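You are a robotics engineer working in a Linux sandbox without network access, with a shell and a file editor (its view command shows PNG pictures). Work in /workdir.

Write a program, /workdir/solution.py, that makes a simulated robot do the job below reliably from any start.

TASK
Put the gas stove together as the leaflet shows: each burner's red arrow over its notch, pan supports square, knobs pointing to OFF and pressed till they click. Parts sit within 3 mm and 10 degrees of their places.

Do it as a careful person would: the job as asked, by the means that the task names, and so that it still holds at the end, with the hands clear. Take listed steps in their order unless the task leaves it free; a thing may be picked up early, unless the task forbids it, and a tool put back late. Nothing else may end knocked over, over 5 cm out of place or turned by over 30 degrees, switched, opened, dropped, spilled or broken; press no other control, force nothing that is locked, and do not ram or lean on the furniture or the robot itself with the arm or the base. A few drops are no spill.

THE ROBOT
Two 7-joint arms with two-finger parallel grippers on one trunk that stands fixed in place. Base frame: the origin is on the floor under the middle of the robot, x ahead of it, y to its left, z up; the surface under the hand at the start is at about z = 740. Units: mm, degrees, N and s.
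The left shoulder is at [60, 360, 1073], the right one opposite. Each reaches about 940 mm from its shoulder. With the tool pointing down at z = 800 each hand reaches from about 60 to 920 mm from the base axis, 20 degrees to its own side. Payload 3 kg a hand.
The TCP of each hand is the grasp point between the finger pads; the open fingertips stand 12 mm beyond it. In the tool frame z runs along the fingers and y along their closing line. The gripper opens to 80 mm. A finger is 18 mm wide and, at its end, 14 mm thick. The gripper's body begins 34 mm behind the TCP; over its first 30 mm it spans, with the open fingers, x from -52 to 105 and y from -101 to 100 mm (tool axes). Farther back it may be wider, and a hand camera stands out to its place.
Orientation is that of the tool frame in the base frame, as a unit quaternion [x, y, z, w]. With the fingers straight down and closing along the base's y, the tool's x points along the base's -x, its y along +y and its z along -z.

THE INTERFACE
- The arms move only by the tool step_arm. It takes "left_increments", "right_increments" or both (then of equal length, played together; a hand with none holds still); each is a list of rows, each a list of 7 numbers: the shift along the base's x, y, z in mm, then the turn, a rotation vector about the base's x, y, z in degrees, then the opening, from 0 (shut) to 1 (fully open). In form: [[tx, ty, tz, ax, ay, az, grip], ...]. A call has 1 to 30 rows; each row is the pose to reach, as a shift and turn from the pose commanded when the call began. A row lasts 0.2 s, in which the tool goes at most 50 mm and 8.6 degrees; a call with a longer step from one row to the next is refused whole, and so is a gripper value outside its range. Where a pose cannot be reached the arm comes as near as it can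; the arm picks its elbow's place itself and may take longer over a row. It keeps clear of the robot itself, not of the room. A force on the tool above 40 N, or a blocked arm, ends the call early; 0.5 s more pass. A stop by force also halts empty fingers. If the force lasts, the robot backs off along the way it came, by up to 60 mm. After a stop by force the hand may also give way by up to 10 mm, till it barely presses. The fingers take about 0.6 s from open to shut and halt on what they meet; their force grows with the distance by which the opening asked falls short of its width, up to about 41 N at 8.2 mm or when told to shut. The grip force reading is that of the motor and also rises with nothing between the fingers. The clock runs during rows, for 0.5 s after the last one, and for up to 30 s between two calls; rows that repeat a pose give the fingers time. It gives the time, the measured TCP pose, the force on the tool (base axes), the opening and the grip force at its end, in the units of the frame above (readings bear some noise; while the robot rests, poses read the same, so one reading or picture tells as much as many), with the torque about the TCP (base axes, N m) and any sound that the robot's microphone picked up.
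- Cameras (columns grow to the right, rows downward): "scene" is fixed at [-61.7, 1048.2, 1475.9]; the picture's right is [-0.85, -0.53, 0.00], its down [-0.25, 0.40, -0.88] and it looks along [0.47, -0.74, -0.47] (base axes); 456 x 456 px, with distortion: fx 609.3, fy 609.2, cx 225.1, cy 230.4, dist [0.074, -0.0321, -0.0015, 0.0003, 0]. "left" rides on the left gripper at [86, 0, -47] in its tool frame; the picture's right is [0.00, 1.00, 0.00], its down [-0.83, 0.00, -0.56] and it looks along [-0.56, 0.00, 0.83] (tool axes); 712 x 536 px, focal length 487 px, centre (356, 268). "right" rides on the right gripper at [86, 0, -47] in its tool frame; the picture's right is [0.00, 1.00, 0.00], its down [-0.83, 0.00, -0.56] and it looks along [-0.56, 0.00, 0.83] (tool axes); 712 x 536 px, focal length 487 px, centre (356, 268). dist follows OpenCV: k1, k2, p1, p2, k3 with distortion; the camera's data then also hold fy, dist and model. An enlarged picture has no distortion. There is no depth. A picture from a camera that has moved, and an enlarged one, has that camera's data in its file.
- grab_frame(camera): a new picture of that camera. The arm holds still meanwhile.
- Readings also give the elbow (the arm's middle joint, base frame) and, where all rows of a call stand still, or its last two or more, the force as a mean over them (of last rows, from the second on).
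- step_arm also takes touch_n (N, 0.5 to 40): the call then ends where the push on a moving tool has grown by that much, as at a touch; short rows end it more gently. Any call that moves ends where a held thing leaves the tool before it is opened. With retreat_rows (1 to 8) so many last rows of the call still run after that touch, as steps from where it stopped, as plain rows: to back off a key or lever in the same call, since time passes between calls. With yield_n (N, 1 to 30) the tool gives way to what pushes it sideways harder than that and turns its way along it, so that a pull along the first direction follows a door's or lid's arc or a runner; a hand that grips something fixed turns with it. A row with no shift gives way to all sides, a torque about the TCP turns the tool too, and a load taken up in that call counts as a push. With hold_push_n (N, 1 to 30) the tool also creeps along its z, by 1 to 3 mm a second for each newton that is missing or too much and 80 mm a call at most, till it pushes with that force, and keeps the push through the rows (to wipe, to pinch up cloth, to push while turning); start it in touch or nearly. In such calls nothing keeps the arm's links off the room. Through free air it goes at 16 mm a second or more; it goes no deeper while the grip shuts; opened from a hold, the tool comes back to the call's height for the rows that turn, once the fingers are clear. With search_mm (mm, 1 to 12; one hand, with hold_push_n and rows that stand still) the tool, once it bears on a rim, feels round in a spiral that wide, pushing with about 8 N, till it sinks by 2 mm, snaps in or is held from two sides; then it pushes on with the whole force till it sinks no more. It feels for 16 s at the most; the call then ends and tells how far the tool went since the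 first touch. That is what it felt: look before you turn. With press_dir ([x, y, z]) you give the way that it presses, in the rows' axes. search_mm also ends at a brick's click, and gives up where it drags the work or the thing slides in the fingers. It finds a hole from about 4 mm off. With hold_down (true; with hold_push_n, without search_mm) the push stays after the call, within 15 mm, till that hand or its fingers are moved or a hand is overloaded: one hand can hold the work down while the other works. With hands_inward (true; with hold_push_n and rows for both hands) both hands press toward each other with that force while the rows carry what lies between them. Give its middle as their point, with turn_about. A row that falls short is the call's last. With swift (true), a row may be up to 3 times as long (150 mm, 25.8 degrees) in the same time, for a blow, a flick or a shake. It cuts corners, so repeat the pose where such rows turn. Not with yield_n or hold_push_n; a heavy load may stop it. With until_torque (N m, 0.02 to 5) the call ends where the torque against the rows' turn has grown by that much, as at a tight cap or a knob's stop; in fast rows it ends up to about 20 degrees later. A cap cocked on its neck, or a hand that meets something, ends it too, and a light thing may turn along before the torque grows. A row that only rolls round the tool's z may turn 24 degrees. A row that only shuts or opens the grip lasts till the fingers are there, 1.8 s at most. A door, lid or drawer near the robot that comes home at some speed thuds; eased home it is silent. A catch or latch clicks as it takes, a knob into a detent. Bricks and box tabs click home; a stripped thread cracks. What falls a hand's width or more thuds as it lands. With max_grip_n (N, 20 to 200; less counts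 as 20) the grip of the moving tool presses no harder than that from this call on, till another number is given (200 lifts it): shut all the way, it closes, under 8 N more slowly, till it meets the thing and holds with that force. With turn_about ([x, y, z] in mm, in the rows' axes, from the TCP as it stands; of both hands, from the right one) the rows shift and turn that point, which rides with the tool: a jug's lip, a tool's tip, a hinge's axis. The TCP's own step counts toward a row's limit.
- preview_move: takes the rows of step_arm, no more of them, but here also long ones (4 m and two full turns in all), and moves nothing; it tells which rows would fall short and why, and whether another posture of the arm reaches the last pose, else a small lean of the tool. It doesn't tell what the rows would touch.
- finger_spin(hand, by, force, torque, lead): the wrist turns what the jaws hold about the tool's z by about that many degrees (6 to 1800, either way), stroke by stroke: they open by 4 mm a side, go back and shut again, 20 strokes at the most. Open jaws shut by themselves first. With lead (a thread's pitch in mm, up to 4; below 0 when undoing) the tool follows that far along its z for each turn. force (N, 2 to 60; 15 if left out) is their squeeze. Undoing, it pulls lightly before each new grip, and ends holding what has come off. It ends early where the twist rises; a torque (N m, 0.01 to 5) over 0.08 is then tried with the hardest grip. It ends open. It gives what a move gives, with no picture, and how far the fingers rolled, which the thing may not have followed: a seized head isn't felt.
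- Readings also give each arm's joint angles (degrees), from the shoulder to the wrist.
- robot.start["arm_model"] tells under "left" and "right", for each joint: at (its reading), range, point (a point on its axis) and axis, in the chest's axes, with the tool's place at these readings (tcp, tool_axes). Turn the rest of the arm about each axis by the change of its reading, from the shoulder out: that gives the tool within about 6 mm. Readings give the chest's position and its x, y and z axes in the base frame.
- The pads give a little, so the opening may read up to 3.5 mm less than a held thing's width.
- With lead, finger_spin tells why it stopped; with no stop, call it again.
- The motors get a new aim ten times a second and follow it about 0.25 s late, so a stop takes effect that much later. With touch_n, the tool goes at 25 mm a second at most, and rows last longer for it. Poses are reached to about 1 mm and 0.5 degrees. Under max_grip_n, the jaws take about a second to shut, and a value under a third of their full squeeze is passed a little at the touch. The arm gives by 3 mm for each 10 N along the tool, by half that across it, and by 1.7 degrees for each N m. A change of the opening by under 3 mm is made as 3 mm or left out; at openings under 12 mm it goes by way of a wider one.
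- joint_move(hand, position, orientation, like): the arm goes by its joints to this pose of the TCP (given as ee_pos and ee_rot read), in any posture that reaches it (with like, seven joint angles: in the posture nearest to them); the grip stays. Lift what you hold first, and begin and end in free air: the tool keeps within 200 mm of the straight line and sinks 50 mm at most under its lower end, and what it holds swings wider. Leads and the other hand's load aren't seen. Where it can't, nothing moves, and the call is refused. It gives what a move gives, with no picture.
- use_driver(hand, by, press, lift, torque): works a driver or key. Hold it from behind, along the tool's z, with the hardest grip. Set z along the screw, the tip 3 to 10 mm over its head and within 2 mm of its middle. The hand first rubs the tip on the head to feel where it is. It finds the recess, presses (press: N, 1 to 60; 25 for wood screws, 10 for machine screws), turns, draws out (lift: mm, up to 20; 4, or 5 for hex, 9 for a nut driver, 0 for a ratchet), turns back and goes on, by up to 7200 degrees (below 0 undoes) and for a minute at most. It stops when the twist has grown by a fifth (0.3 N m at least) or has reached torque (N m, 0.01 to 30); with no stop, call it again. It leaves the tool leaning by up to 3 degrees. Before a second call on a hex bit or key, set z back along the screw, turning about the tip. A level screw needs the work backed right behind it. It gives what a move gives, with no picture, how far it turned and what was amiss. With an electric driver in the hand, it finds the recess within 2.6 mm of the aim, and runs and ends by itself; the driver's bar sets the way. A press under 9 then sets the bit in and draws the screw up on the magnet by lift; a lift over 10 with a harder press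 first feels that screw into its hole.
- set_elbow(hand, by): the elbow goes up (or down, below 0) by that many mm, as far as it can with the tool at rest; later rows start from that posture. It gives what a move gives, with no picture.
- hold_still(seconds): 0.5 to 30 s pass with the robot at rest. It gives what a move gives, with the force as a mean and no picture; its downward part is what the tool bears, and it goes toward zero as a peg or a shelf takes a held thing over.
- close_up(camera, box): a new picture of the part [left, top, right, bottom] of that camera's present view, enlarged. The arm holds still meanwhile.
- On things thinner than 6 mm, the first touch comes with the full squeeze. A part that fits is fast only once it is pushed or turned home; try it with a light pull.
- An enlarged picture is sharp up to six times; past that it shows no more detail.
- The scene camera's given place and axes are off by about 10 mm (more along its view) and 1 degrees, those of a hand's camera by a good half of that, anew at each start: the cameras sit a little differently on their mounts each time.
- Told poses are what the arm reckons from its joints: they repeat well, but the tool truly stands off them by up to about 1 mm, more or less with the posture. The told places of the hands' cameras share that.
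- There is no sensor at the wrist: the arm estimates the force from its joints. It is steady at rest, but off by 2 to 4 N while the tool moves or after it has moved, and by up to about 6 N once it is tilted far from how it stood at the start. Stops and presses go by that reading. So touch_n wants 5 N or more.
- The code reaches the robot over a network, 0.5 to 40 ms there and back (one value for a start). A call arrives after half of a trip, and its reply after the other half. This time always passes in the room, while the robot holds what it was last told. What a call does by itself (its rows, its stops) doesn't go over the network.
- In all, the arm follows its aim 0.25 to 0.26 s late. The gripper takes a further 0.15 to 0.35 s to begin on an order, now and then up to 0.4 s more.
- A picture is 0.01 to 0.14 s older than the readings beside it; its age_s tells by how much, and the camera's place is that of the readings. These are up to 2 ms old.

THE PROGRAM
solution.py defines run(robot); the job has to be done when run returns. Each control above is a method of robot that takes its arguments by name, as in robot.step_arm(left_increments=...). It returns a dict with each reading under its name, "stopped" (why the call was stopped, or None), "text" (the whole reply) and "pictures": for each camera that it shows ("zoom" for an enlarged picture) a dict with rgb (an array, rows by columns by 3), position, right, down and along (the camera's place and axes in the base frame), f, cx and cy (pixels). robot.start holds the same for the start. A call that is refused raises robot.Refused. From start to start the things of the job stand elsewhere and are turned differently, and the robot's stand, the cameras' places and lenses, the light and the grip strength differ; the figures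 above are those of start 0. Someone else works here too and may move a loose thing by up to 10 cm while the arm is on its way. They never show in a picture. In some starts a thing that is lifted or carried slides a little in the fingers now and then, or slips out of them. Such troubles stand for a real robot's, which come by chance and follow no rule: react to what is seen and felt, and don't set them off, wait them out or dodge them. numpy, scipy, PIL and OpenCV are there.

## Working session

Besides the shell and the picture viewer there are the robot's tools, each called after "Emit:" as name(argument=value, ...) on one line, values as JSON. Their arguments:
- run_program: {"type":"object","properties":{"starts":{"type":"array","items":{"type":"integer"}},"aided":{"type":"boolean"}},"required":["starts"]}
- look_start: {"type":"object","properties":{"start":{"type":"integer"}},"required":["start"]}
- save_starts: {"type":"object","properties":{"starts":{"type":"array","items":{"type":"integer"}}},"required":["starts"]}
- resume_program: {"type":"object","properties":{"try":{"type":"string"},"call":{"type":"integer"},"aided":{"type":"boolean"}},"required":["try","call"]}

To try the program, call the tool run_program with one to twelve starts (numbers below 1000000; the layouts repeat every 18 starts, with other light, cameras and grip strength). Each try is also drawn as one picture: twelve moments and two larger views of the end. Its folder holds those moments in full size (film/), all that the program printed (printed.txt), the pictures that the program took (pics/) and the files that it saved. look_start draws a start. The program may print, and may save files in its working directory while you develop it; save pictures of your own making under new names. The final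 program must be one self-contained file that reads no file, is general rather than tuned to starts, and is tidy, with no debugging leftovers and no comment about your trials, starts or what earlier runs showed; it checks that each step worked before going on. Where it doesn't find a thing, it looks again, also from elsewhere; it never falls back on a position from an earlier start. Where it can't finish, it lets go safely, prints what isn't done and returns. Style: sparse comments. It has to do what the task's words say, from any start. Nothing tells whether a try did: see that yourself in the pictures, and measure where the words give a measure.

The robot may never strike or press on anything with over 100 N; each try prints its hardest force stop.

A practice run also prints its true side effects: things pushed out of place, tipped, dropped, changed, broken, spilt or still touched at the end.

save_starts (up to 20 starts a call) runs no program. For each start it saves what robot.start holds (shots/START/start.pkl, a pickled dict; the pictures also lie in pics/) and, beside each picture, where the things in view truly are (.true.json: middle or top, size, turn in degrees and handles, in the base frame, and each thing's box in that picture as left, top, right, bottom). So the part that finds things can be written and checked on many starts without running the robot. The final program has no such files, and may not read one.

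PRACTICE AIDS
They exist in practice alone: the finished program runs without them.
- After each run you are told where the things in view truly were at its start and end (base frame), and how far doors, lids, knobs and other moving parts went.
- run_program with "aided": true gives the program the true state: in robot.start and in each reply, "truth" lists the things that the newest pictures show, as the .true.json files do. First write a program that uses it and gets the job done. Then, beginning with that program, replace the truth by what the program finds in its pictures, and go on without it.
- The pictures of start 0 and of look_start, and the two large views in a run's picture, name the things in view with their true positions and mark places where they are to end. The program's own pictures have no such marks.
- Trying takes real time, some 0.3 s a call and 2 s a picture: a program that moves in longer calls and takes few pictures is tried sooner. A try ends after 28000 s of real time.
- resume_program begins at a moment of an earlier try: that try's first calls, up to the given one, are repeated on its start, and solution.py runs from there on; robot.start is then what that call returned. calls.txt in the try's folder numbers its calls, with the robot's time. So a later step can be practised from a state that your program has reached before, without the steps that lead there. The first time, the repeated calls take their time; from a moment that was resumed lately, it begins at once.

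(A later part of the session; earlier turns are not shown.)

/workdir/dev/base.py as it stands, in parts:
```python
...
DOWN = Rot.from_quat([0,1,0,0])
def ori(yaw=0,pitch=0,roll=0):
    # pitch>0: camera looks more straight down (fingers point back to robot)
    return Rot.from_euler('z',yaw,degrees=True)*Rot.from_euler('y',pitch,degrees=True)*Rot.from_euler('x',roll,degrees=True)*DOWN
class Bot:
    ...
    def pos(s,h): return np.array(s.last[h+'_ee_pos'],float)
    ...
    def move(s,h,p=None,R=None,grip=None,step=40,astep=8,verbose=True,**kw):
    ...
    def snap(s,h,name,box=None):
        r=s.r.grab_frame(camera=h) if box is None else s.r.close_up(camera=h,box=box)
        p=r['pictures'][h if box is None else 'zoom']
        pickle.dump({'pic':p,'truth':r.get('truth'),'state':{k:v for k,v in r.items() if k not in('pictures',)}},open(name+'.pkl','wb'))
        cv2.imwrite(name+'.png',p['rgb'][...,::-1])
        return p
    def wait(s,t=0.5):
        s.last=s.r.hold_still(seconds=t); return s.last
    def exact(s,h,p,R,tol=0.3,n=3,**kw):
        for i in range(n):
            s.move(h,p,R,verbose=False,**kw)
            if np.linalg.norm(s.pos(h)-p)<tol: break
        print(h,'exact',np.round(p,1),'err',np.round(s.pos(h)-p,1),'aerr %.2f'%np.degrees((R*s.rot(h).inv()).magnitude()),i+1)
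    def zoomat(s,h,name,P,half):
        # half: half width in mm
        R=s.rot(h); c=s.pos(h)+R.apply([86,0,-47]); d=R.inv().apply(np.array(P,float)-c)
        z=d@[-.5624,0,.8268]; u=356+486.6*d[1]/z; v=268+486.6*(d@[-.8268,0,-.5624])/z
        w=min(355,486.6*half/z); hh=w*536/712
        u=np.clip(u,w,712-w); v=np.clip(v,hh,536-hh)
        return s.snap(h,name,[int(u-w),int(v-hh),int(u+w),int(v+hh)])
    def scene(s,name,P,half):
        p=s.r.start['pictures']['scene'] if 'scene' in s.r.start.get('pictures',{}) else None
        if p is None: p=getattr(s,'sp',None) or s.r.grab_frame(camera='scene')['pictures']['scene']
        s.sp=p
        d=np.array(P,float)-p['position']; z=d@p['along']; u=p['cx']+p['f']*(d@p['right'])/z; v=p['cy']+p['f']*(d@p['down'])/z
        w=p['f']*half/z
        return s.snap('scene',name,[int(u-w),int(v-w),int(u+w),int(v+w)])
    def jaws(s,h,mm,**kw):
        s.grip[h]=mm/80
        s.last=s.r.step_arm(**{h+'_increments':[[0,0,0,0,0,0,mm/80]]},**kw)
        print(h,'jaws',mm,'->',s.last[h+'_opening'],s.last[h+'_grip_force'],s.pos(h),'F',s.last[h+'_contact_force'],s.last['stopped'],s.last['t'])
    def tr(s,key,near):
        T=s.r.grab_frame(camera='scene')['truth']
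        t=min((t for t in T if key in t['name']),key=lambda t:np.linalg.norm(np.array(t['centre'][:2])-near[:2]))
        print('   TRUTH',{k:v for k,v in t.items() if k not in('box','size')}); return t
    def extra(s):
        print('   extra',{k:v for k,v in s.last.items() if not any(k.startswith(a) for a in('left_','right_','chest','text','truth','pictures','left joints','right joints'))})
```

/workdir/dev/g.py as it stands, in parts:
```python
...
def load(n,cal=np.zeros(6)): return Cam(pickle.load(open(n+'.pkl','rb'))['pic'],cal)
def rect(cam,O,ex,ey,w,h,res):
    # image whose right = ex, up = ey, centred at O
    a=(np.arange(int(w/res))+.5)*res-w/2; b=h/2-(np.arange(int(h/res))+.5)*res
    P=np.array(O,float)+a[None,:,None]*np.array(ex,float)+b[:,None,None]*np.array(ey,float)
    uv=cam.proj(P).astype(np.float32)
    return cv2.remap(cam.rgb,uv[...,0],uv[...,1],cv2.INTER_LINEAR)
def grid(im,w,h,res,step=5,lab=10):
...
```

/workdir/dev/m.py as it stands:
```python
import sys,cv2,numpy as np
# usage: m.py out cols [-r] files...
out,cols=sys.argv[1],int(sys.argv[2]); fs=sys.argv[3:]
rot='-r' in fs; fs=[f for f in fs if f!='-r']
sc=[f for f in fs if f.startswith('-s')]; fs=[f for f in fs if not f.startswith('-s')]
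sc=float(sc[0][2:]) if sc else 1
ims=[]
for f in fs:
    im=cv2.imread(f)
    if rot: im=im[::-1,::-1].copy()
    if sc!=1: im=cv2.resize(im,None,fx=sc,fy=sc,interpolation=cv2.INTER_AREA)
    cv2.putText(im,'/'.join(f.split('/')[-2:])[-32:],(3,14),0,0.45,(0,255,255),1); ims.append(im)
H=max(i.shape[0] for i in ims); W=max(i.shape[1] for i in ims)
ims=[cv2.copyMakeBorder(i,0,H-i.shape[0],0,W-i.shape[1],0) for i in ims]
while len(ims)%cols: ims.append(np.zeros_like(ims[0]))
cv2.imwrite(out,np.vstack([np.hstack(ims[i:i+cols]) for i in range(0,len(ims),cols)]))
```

```bash
cd /workdir; R=runs/005_start0; head -34 $R/printed.txt | cut -c1-170 | grep -v '^left_[ejto]\|^t:\|^rig' ; python3 dev/m.py dev/a.png 4 -s0.8 $R/g0.png $R/r?.png $R/b[01].png;  python3 dev/m.py dev/b.png 4 -r -s0.55 $R/r?h.png $R/b?h.png $R/b[345].png
```

```text
left to [537.  387.5 830. ] at [536.5 387.1 830.5] aerr 0.3 F [-1.1, -0.5, 0.9] T [-0.01, -0.08, 0.05] op 31.7 None [-3.2, 15.0, 0.0, 141.6, 0.1, 23.5, -3.6]
left to [537.  387.5 765. ] at [537.7 387.6 764.9] aerr 0.5 F [-0.4, -0.6, 1.8] T [0.01, -0.06, 0.04] op 31.7 None [-3.5, 25.8, 0.2, 139.4, 0.5, 14.5, -3.4]
left to [537.  387.5 750. ] at [536.8 387.8 755.2] aerr 0.3 F [-0.8, -0.8, 3.2] T [-0.02, -0.09, 0.1] op 31.7 stopped in row 5 (left hand): the force on the tool changed 
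   extra {'stopped': "stopped in row 5 (left hand): the force on the tool changed by as much as was asked; the commanded pose now lies on the row's line, as far along as 
left to [537.  387.5 756.7] at [536.8 387.9 756.4] aerr 0.4 F [-0.2, -0.5, 1.8] T [0.11, 0.04, -0.12] op 31.7 None [-2.8, 27.2, -0.5, 139.0, -0.1, 13.7, -3.2]
left jaws 0 -> 7.2 40.3 [536.8 387.9 757.2] F [-0.3, -0.5, 3.3] None 8.8
   TRUTH {'name': 'burner drip ring', 'centre': [540.0, 313.0, 746.0], 'yaw': 50.0, 'tilt': 0, 'foot_top_z': [740.0, 753.0]}
left to [537.  387.5 805.2] at [536.8 386.6 804.9] aerr 0.6 F [-0.4, -1.4, 2.2] T [-0.09, -0.19, -0.32] op 4.0 None [-3.1, 19.0, -0.1, 141.3, 0.6, 19.3, -3.2]
left_contact_force: [-0.4, -1.2, 2.6]
left_mean force: [-0.41, -1.23, 2.69]
left_grip_force: 40.5
   TRUTH {'name': 'burner drip ring', 'centre': [542.0, 317.0, 769.0], 'yaw': 50.0, 'tilt': 19, 'foot_top_z': [727.0, 810.0]}
left to [537.  387.5 885.2] at [536.9 388.  885.4] aerr 0.9 F [0.0, 0.6, -1.3] T [-0.34, -0.06, -0.09] op 2.5 None [-1.9, 6.8, -1.3, 141.8, -1.4, 31.4, -2.0]
   TRUTH {'name': 'burner drip ring', 'centre': [542.0, 328.0, 830.0], 'yaw': 46.0, 'tilt': 35, 'foot_top_z': [761.0, 900.0]}
left to [537.  387.5 760.2] at [537.1 387.3 761.6] aerr 0.9 F [-0.3, 0.6, 5.4] T [-0.6, -0.05, 0.2] op 5.8 None [-4.6, 26.4, 1.2, 139.1, 1.7, 14.6, -5.1]
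left to [537.  387.5 756.7] at [537.4 387.7 757.9] aerr 0.3 F [-0.4, 1.1, 6.3] T [-0.48, -0.09, 0.13] op 6.1 None [-3.2, 27.0, -0.1, 138.8, 0.8, 14.4, -4.0]
left jaws 30 -> 29.9 0.0 [537.2 387.6 758.2] F [0.7, 0.8, 2.5] None 20.6
left to [537.  387.5 860. ] at [536.3 387.4 857.4] aerr 1.5 F [0.2, -0.2, 0.8] T [0.02, -0.17, -0.01] op 29.9 None [-0.1, 10.8, -3.0, 142.1, -2.1, 27.0, -1.1]
   TRUTH {'name': 'burner drip ring', 'centre': [542.0, 313.0, 746.0], 'yaw': 52.0, 'tilt': 0, 'foot_top_z': [740.0, 752.0]}
left jaws 42 -> 41.8 0.1 [536.3 387.7 857.7] F [0.4, -0.6, 0.4] None 22.7
left to [421.  64. 830.] at [421.9  63.5 829.1] aerr 0.3 F [-1.0, 3.1, 0.2] T [-0.4, -0.29, -0.06] op 41.8 None [27.7, 14.4, 10.6, 143.2, -6.7, 23.2, 44.3]
left exact [421  64 790] err [-0.8  0.2 -0.9] aerr 0.26 3
left to [421.  64. 762.] at [421.3  64.2 761.9] aerr 0.2 F [1.2, -1.0, 1.7] T [0.03, 0.03, -0.16] op 41.8 None [30.9, 25.5, 6.3, 141.1, -11.2, 13.7, 47.6]
   TRUTH {'name': 'large brass burner', 'centre': [421.0, 36.0, 754.0], 'yaw': -175.0, 'tilt': 0, 'foot_top_z': [740.0, 768.0]}
left to [421.   62.  762.9] at [420.9  62.1 763.8] aerr 0.2 F [-0.1, -0.3, 2.4] T [-0.18, -0.11, 0.1] op 41.8 None [31.1, 25.4, 6.4, 141.0, -11.1, 13.9, 47.8]
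left jaws 0 -> 30.6 40.7 [421.   62.  763.9] F [0.0, 0.9, 0.1] None 32.2
```

View /workdir/dev/a.png

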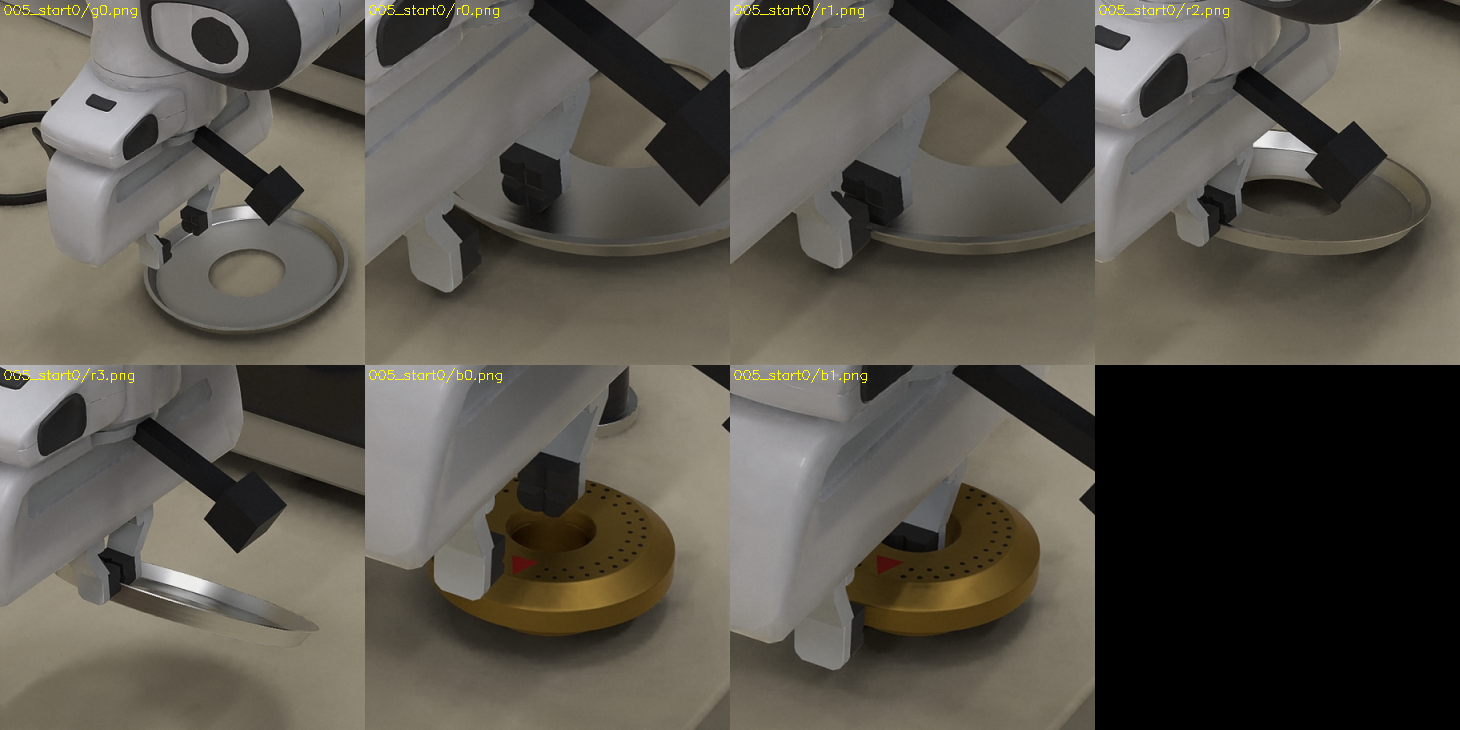

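View /workdir/dev/b.png

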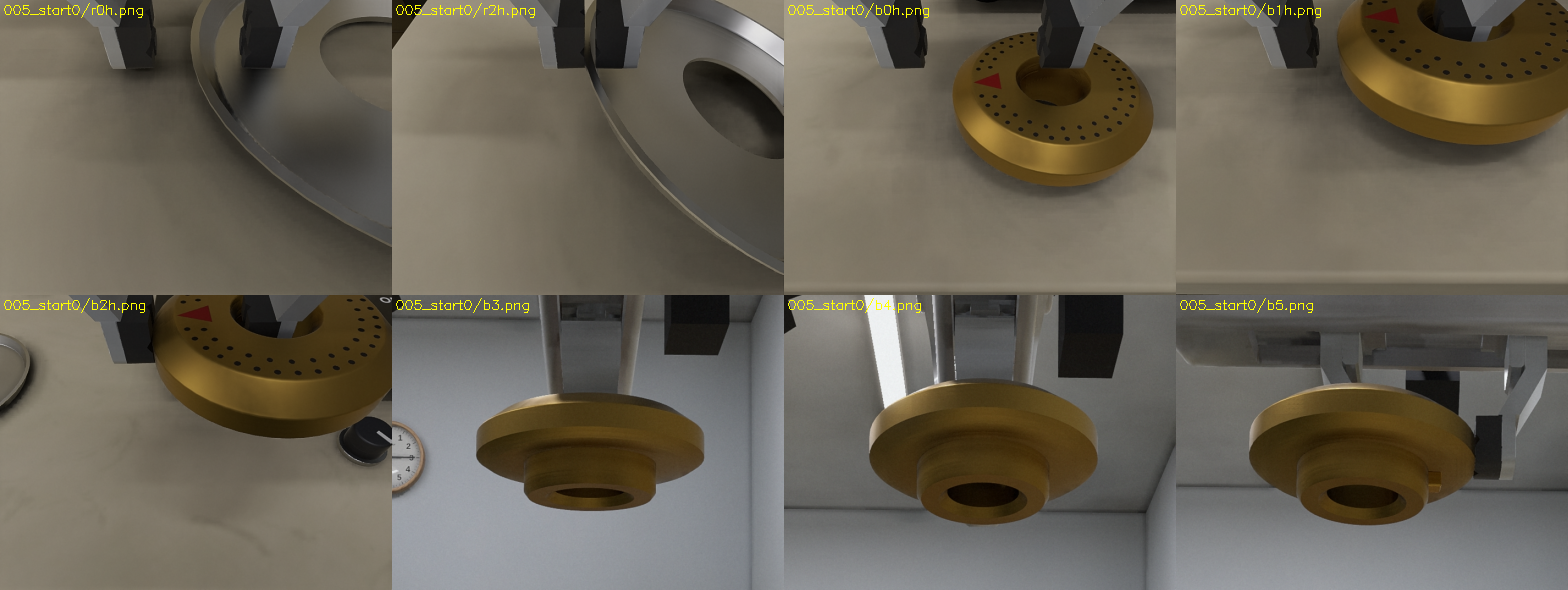

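```bash
cd /workdir; cat > dev/e4.py <<'E'
def run(robot):
    b=Bot(robot); h='left'
    b.move('right',[450,-450,1050],DOWN)
    def C(t): return np.array(t['centre'],float)
    b.move(h,[537,387.5,800],DOWN,grip=.3)
    b.move(h,[537,387.5,765],DOWN); b.move(h,[537,387.5,750],DOWN,touch_n=6,step=3); print(b.last['stopped'])
    z=b.pos(h)[2]
    b.move(h,[537,387.5,z+1],DOWN); b.jaws(h,0); b.tr('ring',b.pos(h))
    b.move(h,[537,382,z+50],ori(0,0,-18),step=10,astep=4); b.tr('ring',b.pos(h))
    R=ori(0,0,-35)
    b.move(h,[537,382,880],R,step=15,astep=4); b.wait(); t=b.tr('ring',b.pos(h)); b.snap(h,'r0h'); b.scene('r0',[537,340,880],120)
    off=C(t)-b.pos(h); print(off)
    b.move(h,np.array([673,-22,870])-off,R,step=25); b.wait(); t=b.tr('ring',b.pos(h)); off=C(t)-b.pos(h); print(off)
    b.exact(h,np.array([673,-22,842])-off,R); t=b.tr('ring',b.pos(h)); b.snap(h,'r1h'); b.scene('r1',[673,20,840],120)
    b.move(h,np.array([673,-22,812])-off,R,touch_n=6,step=3); t=b.tr('ring',b.pos(h)); b.snap(h,'r2h'); b.scene('r2',[673,20,840],120)
    b.move(h,b.pos(h)+[0,0,1.5],R)
    b.jaws(h,12); b.tr('ring',b.pos(h)); b.scene('r3',[673,20,840],120)
    b.move(h,b.pos(h)+R.apply([0,0,-30]),R,step=8); b.tr('ring',b.pos(h))
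    b.move(h,[600,100,950],DOWN); b.snap(h,'r4h')
    # burner
    b.jaws(h,42); y=64
    b.move(h,[421,y,900],DOWN); b.exact(h,[421,y,785],DOWN); b.move(h,[421,y,765],DOWN,touch_n=6,step=3); b.move(h,[421,y-2,765],DOWN); b.jaws(h,0)
    b.move(h,[421,y-2,880],DOWN,step=20); b.wait(); t=b.tr('large',b.pos(h)); off=C(t)-b.pos(h)
    dy=-90-t['yaw']; R=ori(dy); off=Rot.from_euler('z',dy,degrees=True).apply(off)
    b.move(h,np.array([673,-22,870])-off,R,step=25); b.wait(); t=b.tr('large',b.pos(h)); off=C(t)-b.pos(h); print(off)
    b.exact(h,np.array([673,-22,848])-off,R); t=b.tr('large',b.pos(h)); b.snap(h,'b1h')
    b.move(h,np.array([673,-22,822])-off,R,touch_n=6,step=3); t=b.tr('large',b.pos(h)); b.snap(h,'b2h')
    b.move(h,b.pos(h)+[0,0,1],R); b.jaws(h,36); b.move(h,b.pos(h)+[0,0,40],R,step=10); b.tr('large',b.pos(h))
    b.move(h,[600,100,950],DOWN); b.snap(h,'b3h')
    # support
    a=158; e=np.array([np.cos(np.radians(a)),np.sin(np.radians(a)),0]); R=ori(a-180,-15); p=np.array([802,285,786])+e*42
    b.move(h,p+[0,0,80],R,grip=.35); b.snap(h,'s0h'); b.exact(h,p+[0,0,30],R); b.move(h,p,R,touch_n=6,step=5); b.jaws(h,0); b.tr('support',p)
    b.move(h,p+[0,0,90],R,step=15); b.wait(); b.tr('support',p); b.wait(5); t=b.tr('support',p); b.snap(h,'s1h'); b.scene('s1',p+[0,0,80],120); print(b.last['left_mean force'],b.last['left_torque'])
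    off=C(t)-b.pos(h); dy=180-t['yaw']; R=Rot.from_euler('z',dy,degrees=True)*R; off=Rot.from_euler('z',dy,degrees=True).apply(off)
    b.move(h,p+[0,0,110],R,step=15)
    b.move(h,np.array([673,-22,885])-off,R,step=25); b.wait(); t=b.tr('support',b.pos(h)); off=C(t)-b.pos(h); print(off)
    b.exact(h,np.array([673,-22,855])-off,R); b.snap(h,'s2h')
    b.move(h,np.array([673,-22,830])-off,R,touch_n=6,step=3); t=b.tr('support',b.pos(h))
    b.jaws(h,25); b.move(h,b.pos(h)+[0,0,40],R,step=10); b.tr('support',b.pos(h))
    b.move(h,[600,100,950],DOWN); b.snap(h,'s3h')
    b.move(h,[500,250,1000],DOWN)
    # knob
    h='right'; p=np.array([445,-168,760.]); R=ori(75)
    b.move(h,p+[0,0,150],ori(0),grip=.7); R=ori(-30); b.move(h,p+[0,0,60],R); b.snap(h,'k0h'); b.move(h,p,R,touch_n=6,step=5); b.jaws(h,0); b.tr('knob',p)
    b.move(h,p+[0,0,150],R,step=25); b.snap(h,'k1h'); t=b.tr('knob',p)
    b.move(h,[480,-60,1120],ori(0),step=25)
    b.move('left',[480,200,1000],Rot.from_euler('x',-60,degrees=True)*ori(-90)); b.wait(); b.zoomat('left','k2',[480,-60,1115],45); b.zoomat('left','k3',[480,-60,1150],150)
    b.move(h,[480,-60,1120],ori(90,-45),step=25);  b.wait(); b.zoomat('left','k4',[480,-60,1115],45); b.zoomat('left','k5',[480,-60,1150],150)
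    b.move(h,[480,-60,1120],ori(90,0),step=25);  b.wait(); b.zoomat('left','k6',[480,-60,1150],150)
    b.move('left',[500,300,1050],DOWN)
    b.move(h,[480,-100,1000],ori(0)); b.wait(); t=b.tr('knob',b.pos(h)); off=C(t)-b.pos(h)
    dy=(-90-t['yaw']+180)%360-180; print(dy); R=ori(dy); off=Rot.from_euler('z',dy,degrees=True).apply(off)
    b.move(h,np.array([545,-183,860])-off,R); b.wait(); t=b.tr('knob',b.pos(h)); off=C(t)-b.pos(h); print(off)
    b.exact(h,np.array([545,-183,839])-off,R); b.snap(h,'k7h'); b.tr('knob',b.pos(h))
    b.move(h,np.array([545,-183,815])-off,R,touch_n=6,step=2); b.tr('knob',b.pos(h)); b.extra()
    for i in range(10):
        b.last=robot.step_arm(right_increments=[[0,0,-1.2,0,0,0,0]]); print(b.pos(h),b.last['right_contact_force'],b.last['stopped'],[l for l in b.last['text'].split('\n') if not l.startswith(('left','right','chest','t:'))]); b.tr('knob',b.pos(h))
        if b.last['right_contact_force'][2]>30: break
    b.jaws(h,50); b.move(h,b.pos(h)+[0,0,60],R); b.tr('knob',b.pos(h)); b.snap(h,'k8h')
E
cat dev/base.py dev/e4.py > solution.py
```

```text
(no output)
```

Emit:
run_program(starts=[0], aided=true)

```text
start 0: the program ran to its end; ended at 137 s after 151 calls; force stops 0; side effects: none; picture: runs/006_start0/film.png
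truly, at the start (base frame, mm): burner drip ring middle [537.0, 312.0, 746.0], turned 48.0 degrees; large brass burner middle [421.0, 36.0, 754.0], turned -175.0 degrees; pan support middle [802.0, 285.0, 765.0], turned 158.0 degrees; burner drip ring middle [501.0, -533.0, 746.0], turned 46.0 degrees; small brass burner middle [429.0, -334.0, 754.0], turned -79.0 degrees; pan support middle [806.0, -512.0, 765.0], turned -77.0 degrees; gas knob middle [445.0, -168.0, 752.0], turned 60.0 degrees; gas knob middle [466.0, -80.0, 752.0], turned 124.0 degrees; gas stove middle [652.0, -150.0, 784.0], turned -90.0 degrees; stove leaflet middle [937.0, -125.0, 873.0], turned -94.0 degrees
truly, at the end (base frame, mm): burner drip ring middle [672.0, -22.0, 814.0], turned 53.0 degrees; large brass burner middle [674.0, -22.0, 833.0], turned -95.0 degrees; pan support middle [672.0, -24.0, 836.0], turned -180.0 degrees; burner drip ring middle [501.0, -533.0, 746.0], turned 46.0 degrees; small brass burner middle [429.0, -334.0, 754.0], turned -79.0 degrees; pan support middle [806.0, -512.0, 765.0], turned -77.0 degrees; gas knob middle [545.0, -183.0, 822.0], turned -91.0 degrees; gas knob middle [466.0, -80.0, 752.0], turned 124.0 degrees; gas stove middle [652.0, -150.0, 784.0], turned -90.0 degrees; stove leaflet middle [937.0, -125.0, 873.0], turned -94.0 degrees
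.0, 823.0], 'yaw': -91.0, 'tilt': 0, 'foot_top_z': [811.0, 835.0]}
   extra {'stopped': "stopped in row 10 (right hand): the force on the tool changed by as much as was asked; the commanded pose now lies on the row's line, as far along as the tool got", 't': 127.0, 'stopped in row 10 (right hand)': "the force on the tool changed by as much as was asked; the commanded pose now lies on the row's line, as far along as the tool got"}
[ 545.9 -182.9  831. ] [-1.1, -0.6, 4.9] None []
   TRUTH {'name': 'gas knob', 'centre': [545.0, -183.0, 823.0], 'yaw': -91.0, 'tilt': 0, 'foot_top_z': [811.0, 835.0]}
[ 545.9 -182.9  831. ] [-1.7, -0.9, 7.4] None []
   TRUTH {'name': 'gas knob', 'centre': [545.0, -183.0, 823.0], 'yaw': -91.0, 'tilt': 0, 'foot_top_z': [811.0, 835.0]}
[ 545.9 -182.9  830.9] [-2.6, -1.2, 9.8] None []
   TRUTH {'name': 'gas knob', 'centre': [545.0, -183.0, 823.0], 'yaw': -91.0, 'tilt': 0, 'foot_top_z': [811.0, 835.0]}
[ 545.9 -182.8  830.9] [-4.4, -1.8, 14.4] None []
   TRUTH {'name': 'gas knob', 'centre': [545.0, -183.0, 823.0], 'yaw': -91.0, 'tilt': 0, 'foot_top_z': [811.0, 835.0]}
[ 545.9 -182.8  830.8] [-5.3, -2.3, 16.6] None []
   TRUTH {'name': 'gas knob', 'centre': [545.0, -183.0, 823.0], 'yaw': -91.0, 'tilt': 0, 'foot_top_z': [811.0, 835.0]}
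[ 545.9 -182.8  830.8] [-6.2, -2.9, 19.0] None []
   TRUTH {'name': 'gas knob', 'centre': [545.0, -183.0, 823.0], 'yaw': -91.0, 'tilt': 0, 'foot_top_z': [811.0, 835.0]}
[ 545.9 -182.8  830.7] [-7.0, -3.2, 21.6] None []
   TRUTH {'name': 'gas knob', 'centre': [545.0, -183.0, 823.0], 'yaw': -91.0, 'tilt': 0, 'foot_top_z': [811.0, 835.0]}
[ 545.9 -182.8  830.6] [-7.8, -3.6, 23.9] None []
   TRUTH {'name': 'gas knob', 'centre': [545.0, -183.0, 823.0], 'yaw': -91.0, 'tilt': 0, 'foot_top_z': [811.0, 835.0]}
[ 545.3 -183.   830. ] [-9.2, -4.1, 24.3] None ['heard: snap']
   TRUTH {'name': 'gas knob', 'centre': [545.0, -183.0, 822.0], 'yaw': -91.0, 'tilt': 0, 'foot_top_z': [810.0, 834.0]}
[ 545.3 -183.   830. ] [-9.3, -4.4, 28.5] None []
   TRUTH {'name': 'gas knob', 'centre': [545.0, -183.0, 822.0], 'yaw': -91.0, 'tilt': 0, 'foot_top_z': [810.0, 834.0]}
right jaws 50 -> 49.7 0.1 [ 545.3 -183.   829.9] F [-0.1, -0.8, 2.4] None 136.3
right to [ 545.3 -183.   889.9] at [ 545.7 -183.6  878.5] aerr 0.2 F [-0.6, 0.1, 0.1] T [-0.18, -0.31, 0.08] op 49.7 None [14.0, 12.9, 5.8, 134.2, -2.2, 33.1, -157.4]
   TRUTH {'name': 'gas knob', 'centre': [545.0, -183.0, 822.0], 'yaw': -91.0, 'tilt': 0, 'foot_top_z': [810.0, 834.0]}
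```

```bash
cd /workdir; R=runs/006_start0; head -n -28 $R/printed.txt | sed -e "s/'name': //; s/'centre': //; s/'foot_top_z'.*//; s/T \[[^]]*\]//; s/None \[.*//; s/(left hand).*//; s/(right hand).*//" | cut -c1-130 ; python3 dev/m.py dev/a.png 4 -r -s0.55 $R/r[0124]h.png $R/b?h.png $R/s?h.png $R/k?h.png;  python3 dev/m.py dev/b.png 3 -r -s0.7 $R/k[2-6].png
```

```text
right to [ 450. -450. 1050.] at [ 450.1 -449.9 1049.8] aerr 0.2 F [0.0, 1.6, 1.9]  op 79.9 
left to [537.  387.5 800. ] at [536.8 387.4 800.2] aerr 0.2 F [-0.3, -0.9, 2.0]  op 23.8 
left to [537.  387.5 765. ] at [536.6 387.2 764.9] aerr 0.3 F [-1.1, 0.6, 1.6]  op 23.8 
left to [537.  387.5 750. ] at [537.4 387.8 755.1] aerr 0.4 F [-0.1, 0.8, 1.8]  op 23.8 stopped in row 5 
stopped in row 5 
left to [537.  387.5 756.1] at [536.5 387.2 756. ] aerr 0.4 F [-0.1, 0.3, 1.6]  op 23.8 
left jaws 0 -> 7.2 40.3 [536.4 387.5 757. ] F [-0.3, 0.2, 2.5] None 8.7
   TRUTH {'burner drip ring', [539.0, 313.0, 746.0], 'yaw': 50.0, 'tilt': 0, 
left to [537.  382.  805.1] at [537.2 381.8 803.7] aerr 0.5 F [-0.3, -0.3, -1.5]  op 2.5 
   TRUTH {'burner drip ring', [542.0, 308.0, 771.0], 'yaw': 50.0, 'tilt': 16, 
left to [537. 382. 880.] at [537.7 382.2 880.4] aerr 0.4 F [0.1, -1.6, -1.1]  op 2.5 
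   TRUTH {'burner drip ring', [541.0, 302.0, 871.0], 'yaw': 51.0, 'tilt': 0, 
[  3.6 -80.2  -9.2]
left to [669.4  58.2 879.2] at [669.   57.9 879. ] aerr 0.4 F [-1.1, 0.1, -1.8]  op 2.2 
   TRUTH {'burner drip ring', [674.0, -22.0, 870.0], 'yaw': 53.0, 'tilt': 2, 
[  5.1 -80.3  -9.1]
left exact [667.9  58.3 851.1] err [ 0.2 -0.1  0. ] aerr 0.43 1
   TRUTH {'burner drip ring', [673.0, -22.0, 841.0], 'yaw': 53.0, 'tilt': 2, 
left to [667.9  58.3 821.1] at [667.9  58.3 827. ] aerr 0.4 F [1.5, 0.1, 1.5]  op 2.2 stopped in row 11 
   TRUTH {'burner drip ring', [673.0, -22.0, 816.0], 'yaw': 53.0, 'tilt': 1, 
left to [667.9  58.3 828.5] at [667.6  58.3 827.9] aerr 0.4 F [0.3, -0.4, 0.5]  op 2.2 
left jaws 12 -> 11.5 0.1 [667.6  57.4 829.9] F [0.8, -0.7, 4.0] None 22.6
   TRUTH {'burner drip ring', [672.0, -22.0, 814.0], 'yaw': 53.0, 'tilt': 0, 
left to [667.6  74.6 854.5] at [667.1  75.4 852.7] aerr 0.4 F [2.1, -1.3, -0.5]  op 12.2 
   TRUTH {'burner drip ring', [672.0, -22.0, 814.0], 'yaw': 53.0, 'tilt': 0, 
left to [600. 100. 950.] at [601.  100.3 950.4] aerr 0.4 F [0.3, 0.1, 2.4]  op 12.2 
left jaws 42 -> 42.1 0.1 [601.  100.5 950.2] F [0.8, 1.0, 1.8] None 26.8
left to [421.  64. 900.] at [419.9  63.3 899.9] aerr 0.2 F [-0.1, 0.8, 1.4]  op 42.1 
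left exact [421  64 785] err [ 0.  -0.6  0.2] aerr 0.53 3
left to [421.  64. 765.] at [421.3  64.1 764.6] aerr 0.5 F [0.6, 1.9, 0.7]  op 42.1 
left to [421.  62. 765.] at [421.5  62.4 764.9] aerr 0.4 F [-0.5, 1.0, 1.2]  op 42.1 
left jaws 0 -> 31.0 40.7 [421.6  62.2 764.9] F [0.2, 0.5, 1.7] None 34.8
left to [421.  62. 880.] at [419.6  62.6 880.2] aerr 0.4 F [0.6, 0.6, -2.1]  op 31.0 
   TRUTH {'large brass burner', [420.0, 37.0, 869.0], 'yaw': -173.0, 'tilt': 1, 
left to [647.9 -19.2 880.9] at [648.8 -19.6 881.5] aerr 0.3 F [-1.4, -0.3, -1.3]  op 30.2 
   TRUTH {'large brass burner', [674.0, -22.0, 870.0], 'yaw': -95.0, 'tilt': 0, 
[ 25.3  -2.6 -11.1]
left exact [647.7 -19.4 859.1] err [-0.5 -0.1  0.2] aerr 0.58 3
   TRUTH {'large brass burner', [673.0, -22.0, 848.0], 'yaw': -95.0, 'tilt': 0, 
left to [647.7 -19.4 833.1] at [648.3 -19.5 847. ] aerr 0.3 F [-0.1, 0.1, -0.8]  op 30.2 stopped in row 7 
   TRUTH {'large brass burner', [674.0, -22.0, 836.0], 'yaw': -95.0, 'tilt': 0, 
left to [648.3 -19.5 848. ] at [648.2 -19.7 847.4] aerr 0.5 F [1.0, 0.5, -0.9]  op 30.2 
left jaws 36 -> 36.4 0.2 [648.4 -19.3 848. ] F [0.2, -0.3, 1.1] None 47.3
left to [648.4 -19.3 888. ] at [647.7 -19.1 888.1] aerr 0.3 F [-1.4, -0.4, -2.0]  op 36.4 
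   TRUTH {'large brass burner', [674.0, -22.0, 833.0], 'yaw': -95.0, 'tilt': 6, 
left to [600. 100. 950.] at [599.8  99.6 950.1] aerr 0.4 F [-0.1, -1.0, 0.0]  op 36.4 
left to [763.1 300.7 866. ] at [763.4 299.7 865.7] aerr 0.5 F [0.2, 0.2, 0.6]  op 28.1 
left exact [763.1 300.7 816. ] err [ 0.3 -0.6  0.9] aerr 0.53 3
left to [763.1 300.7 786. ] at [762.9 300.8 785.8] aerr 0.4 F [0.2, -1.4, 2.6]  op 28.1 
left jaws 0 -> 4.3 41.2 [762.9 300.8 785.7] F [0.6, -1.8, 2.7] None 60.4
   TRUTH {'pan support', [802.0, 286.0, 766.0], 'yaw': 158.0, 'tilt': 0, 
left to [763.1 300.7 876. ] at [763.  301.2 876.2] aerr 0.3 F [-0.9, -1.0, -2.0]  op 4.3 
   TRUTH {'pan support', [802.0, 286.0, 856.0], 'yaw': 158.0, 'tilt': 0, 
   TRUTH {'pan support', [802.0, 286.0, 856.0], 'yaw': 158.0, 'tilt': 0, 
[-1.23, -1.56, -1.6] [0.3, 0.06, 0.08]
left to [763.1 300.7 896. ] at [763.5 301.  896. ] aerr 0.2 F [-1.2, 1.4, -3.5]  op 4.3 
left to [631.2 -22.5 905.1] at [630.7 -23.1 904.7] aerr 0.5 F [-0.9, 0.2, -2.1]  op 4.3 
   TRUTH {'pan support', [673.0, -22.0, 884.0], 'yaw': -180.0, 'tilt': 0, 
[ 42.6   1.4 -20.6]
left exact [630.4 -23.4 875.6] err [0.1 0.2 0.3] aerr 0.31 3
left to [630.4 -23.4 850.6] at [629.7 -24.3 858.4] aerr 0.4 F [-1.2, -0.2, -0.5]  op 4.3 stopped in row 9 
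   TRUTH {'pan support', [672.0, -24.0, 838.0], 'yaw': 180.0, 'tilt': 0, 
left jaws 25 -> 25.6 0.0 [630.5 -23.8 858.5] F [-0.7, 0.1, 1.3] None 80.1
left to [630.5 -23.8 898.5] at [629.6 -23.8 897.6] aerr 0.2 F [-0.7, 0.4, -0.7]  op 25.6 
   TRUTH {'pan support', [672.0, -24.0, 836.0], 'yaw': -180.0, 'tilt': 0, 
left to [600. 100. 950.] at [600.3  99.8 950.5] aerr 0.1 F [1.0, -1.3, 2.0]  op 25.6 
left to [ 500.  250. 1000.] at [500.2 250.6 999.5] aerr 0.2 F [-1.2, -0.4, 3.2]  op 25.6 
right to [ 445. -168.  910.] at [ 444.1 -167.7  909.7] aerr 0.2 F [-0.1, -0.9, 0.0]  op 56.2 
right to [ 445. -168.  820.] at [ 445.8 -168.6  820.9] aerr 0.1 F [0.5, 1.1, 0.2]  op 56.2 
right to [ 445. -168.  760.] at [ 444.7 -168.   759.3] aerr 0.4 F [-0.6, 0.3, 1.1]  op 56.2 
right jaws 0 -> 31.0 40.8 [ 444.7 -167.5  759.8] F [-0.5, 0.4, 0.4] None 92.9
   TRUTH {'gas knob', [445.0, -168.0, 752.0], 'yaw': 60.0, 'tilt': 0, 
right to [ 445. -168.  910.] at [ 444.3 -168.2  910.5] aerr 0.3 F [0.4, 0.5, -2.7]  op 31.0 
   TRUTH {'gas knob', [444.0, -168.0, 902.0], 'yaw': 60.0, 'tilt': 0, 
right to [ 480.  -60. 1120.] at [ 480.6  -60.5 1119.5] aerr 0.2 F [-0.1, -2.3, -0.3]  op 31.0 
left to [ 480.  200. 1000.] at [ 480.5  199.8 1000.2] aerr 0.4 F [2.1, 0.1, -1.2]  op 25.6 
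right to [ 480.  -60. 1120.] at [ 480.2  -59.3 1119.9] aerr 0.4 F [0.9, -0.4, 0.5]  op 31.0 
right to [ 480.  -60. 1120.] at [ 480.1  -60.2 1120.5] aerr 0.2 F [-0.9, 1.9, 0.2]  op 31.0 
left to [ 500.  300. 1050.] at [ 499.8  300.2 1050.1] aerr 0.6 F [0.2, -1.0, -0.7]  op 25.6 
right to [ 480. -100. 1000.] at [ 480.2 -100.7  999.6] aerr 0.4 F [0.2, 0.4, 2.9]  op 31.0 
   TRUTH {'gas knob', [481.0, -100.0, 992.0], 'yaw': 91.0, 'tilt': 0, 
179.0
right to [ 545.6 -182.7  868.1] at [ 545.8 -182.6  868.2] aerr 0.8 F [0.5, -0.2, 0.2]  op 31.0 
   TRUTH {'gas knob', [545.0, -182.0, 860.0], 'yaw': -91.0, 'tilt': 0, 
[-0.7  0.4 -8.1]
```

View /workdir/dev/a.png

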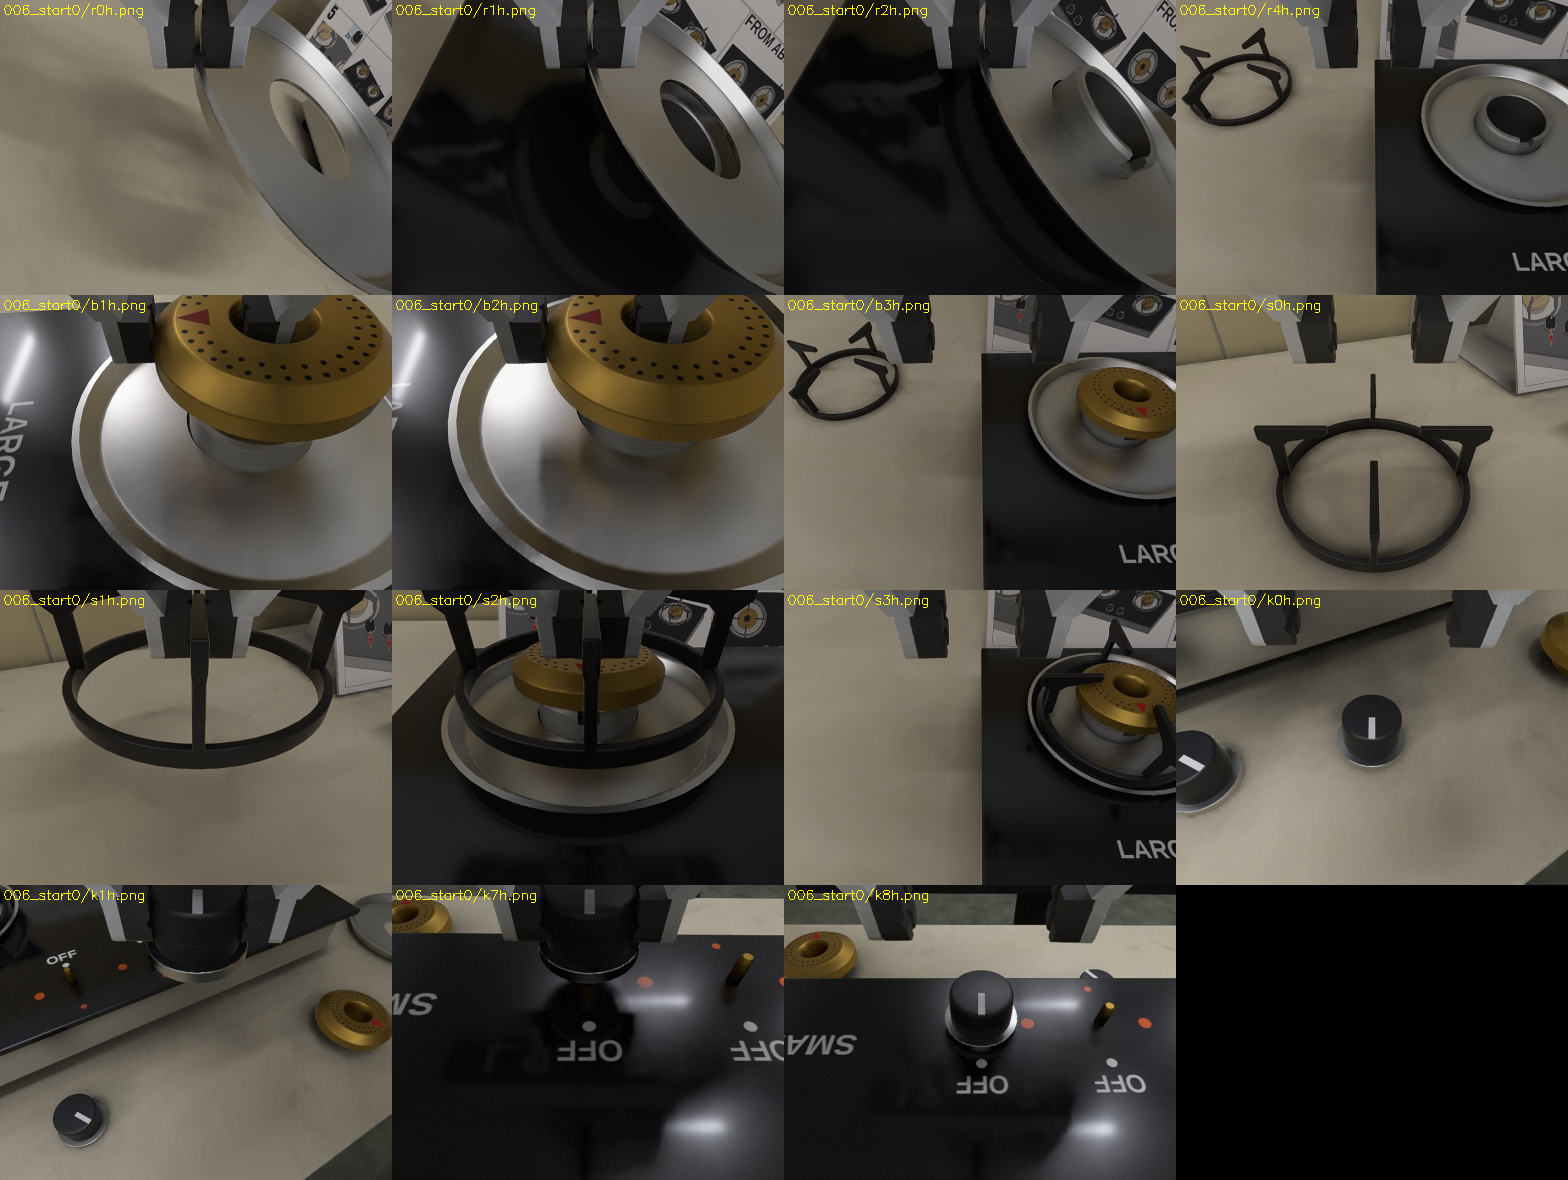

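View /workdir/dev/b.png

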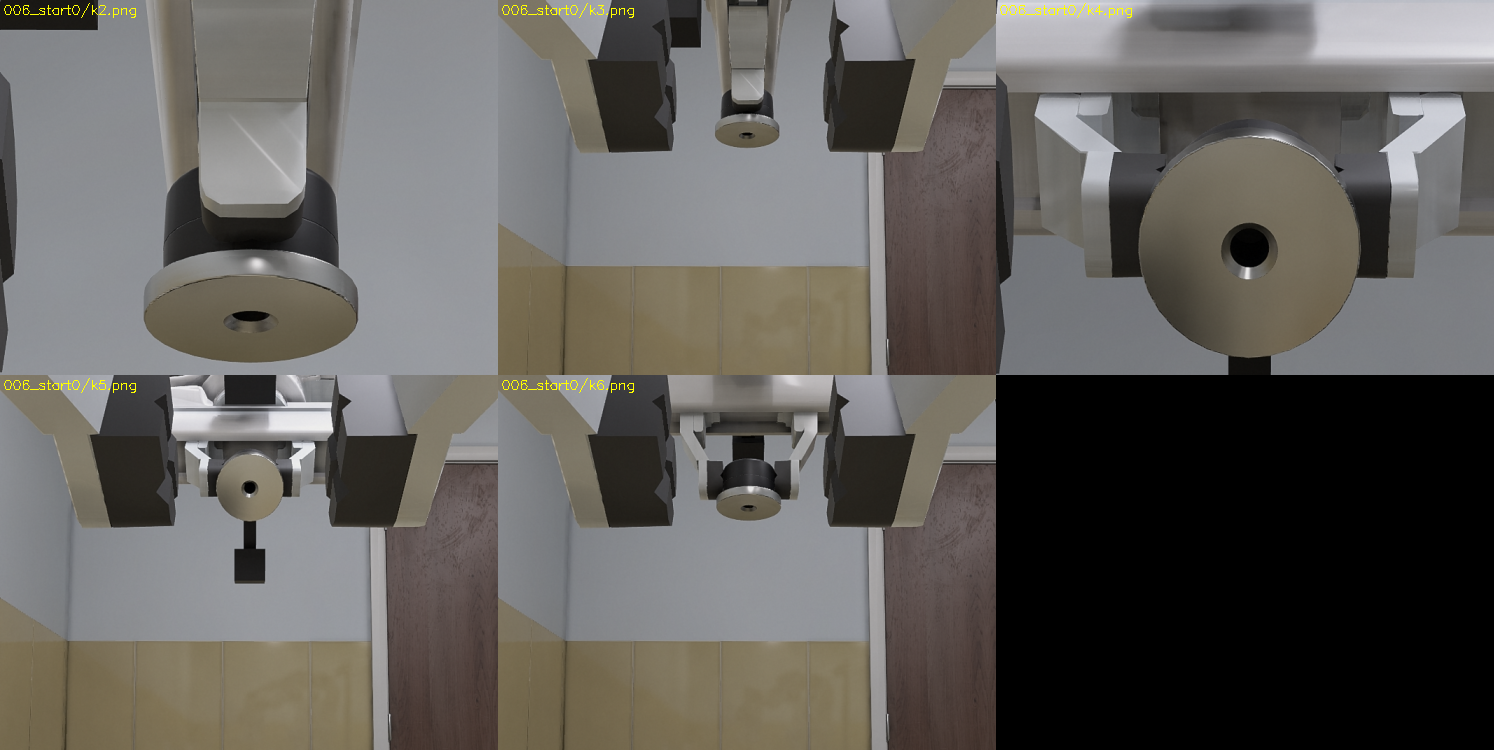

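```bash
cd /workdir/dev; python3 - <<'E'
from g import *
import glob
R='../runs/004_start0/'; cal=np.load('cal0.npy')
for f in sorted(glob.glob(R+'cal0[0-5].pkl'))+sorted(glob.glob('../runs/006_start0/[rs]?h.pkl'))[:5]:
    d=pickle.load(open(f,'rb')); h='right' if 'cal' in f else 'left'; s=d['state']; Rt=Rot.from_quat(s[h+'_ee_rot'])
    print(h,np.round(Rt.inv().apply(d['pic']['position']-s[h+'_ee_pos']),1),np.round(Rt.inv().apply(d['pic']['along']),3),np.round(Rt.inv().apply(d['pic']['right']),3))
for nm,xy,yaw in (('bl0',(420.71,35.86),95),('bs0',(429.02,-334),191)):
    c=load(R+nm,cal); a=np.radians(yaw); res=.1
    im=rect(c,[*xy,767.7],[np.cos(a),np.sin(a),0],[-np.sin(a),np.cos(a),0],80,80,res).astype(np.float32)
    red=((im[...,0]-im[...,1])/im.sum(2)>.2)&(im[...,0]>90)&(im[...,1]<1.5*im[...,2])
    n,lab,st,ce=cv2.connectedComponentsWithStats(red.astype(np.uint8)); i=1+st[1:,4].argmax()
    pts=np.argwhere(lab==i)[:,::-1].astype(np.float32); ar,tri=cv2.minEnclosingTriangle(pts[:,None]); 
    f=lambda p:np.stack([(p[...,0]+.5)*res-40,40-(p[...,1]+.5)*res],-1)
    print(nm,np.round(f(tri[:,0]),2).tolist(),f(ce[i]))
    g=im[...,0]; bh=cv2.morphologyEx(g,cv2.MORPH_CLOSE,np.ones((31,31)))
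    n,lab,st,ce=cv2.connectedComponentsWithStats((g<.6*bh).astype(np.uint8))
    D=[(np.hypot(*f(ce[i])),np.degrees(np.arctan2(*f(ce[i])[::-1]))%360,np.sqrt(st[i,4]/np.pi)*res) for i in range(1,n) if 100<st[i,4]<450 and st[i,4]>.65*st[i,2]*st[i,3]]
    D=np.array(D); m=D[:,0].mean()
    for sel in (D[:,0]<m,D[:,0]>m): print(np.round(D[sel,0].mean(),2),np.round(D[sel,2].mean(),2),np.round(np.sort(D[sel,1]),1).tolist())
c=load(R+'kn0',cal); a=np.radians(150); im=rect(c,[444.56,-167.8,763.7],[np.cos(a),np.sin(a),0],[-np.sin(a),np.cos(a),0],40,40,.1)
m=(im.min(2)>150); m[np.hypot(*(np.mgrid[:400,:400]-200))>158]=0; p=np.argwhere(m); print('stripe x',p[:,1].min()*.1-20,p[:,1].max()*.1-20,'y',np.percentile(20-p[:,0]*.1,[1,99]))
im=rect(load(R+'ss0',cal),[673.15,-278.12,827.8],[0,-1,0],[1,0,0],70,70,.1); im2=rect(load(R+'ss1',cal),[673.15-29,-278.12,820],[0,-1,0],[0,0,1],70,70,.1)
c=load('../runs/005_start0/b5',cal); im3=rect(c,[396,62,1111],[1,0,0],[0,0,1],100,100,1/7)
c=load(R+'cal01',cal); im4=rect(c,[648,-150,807.7],[0,-1,0],[1,0,0],525,350,.25)
c=load(R+'cal05',cal); 
cv2.imwrite('a.png',np.hstack([grid(im,70,70,.1),grid(im2,70,70,.1)])[250:,:,::-1])
cv2.imwrite('b.png',grid(im3,100,100,1/7)[150:600,:,::-1])
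E
python3 m.py c.png 1 a.png b.png
```

```text
Traceback (most recent call last):
  File "<stdin>", line 5, in <module>
KeyError: 'right_ee_rot'
```

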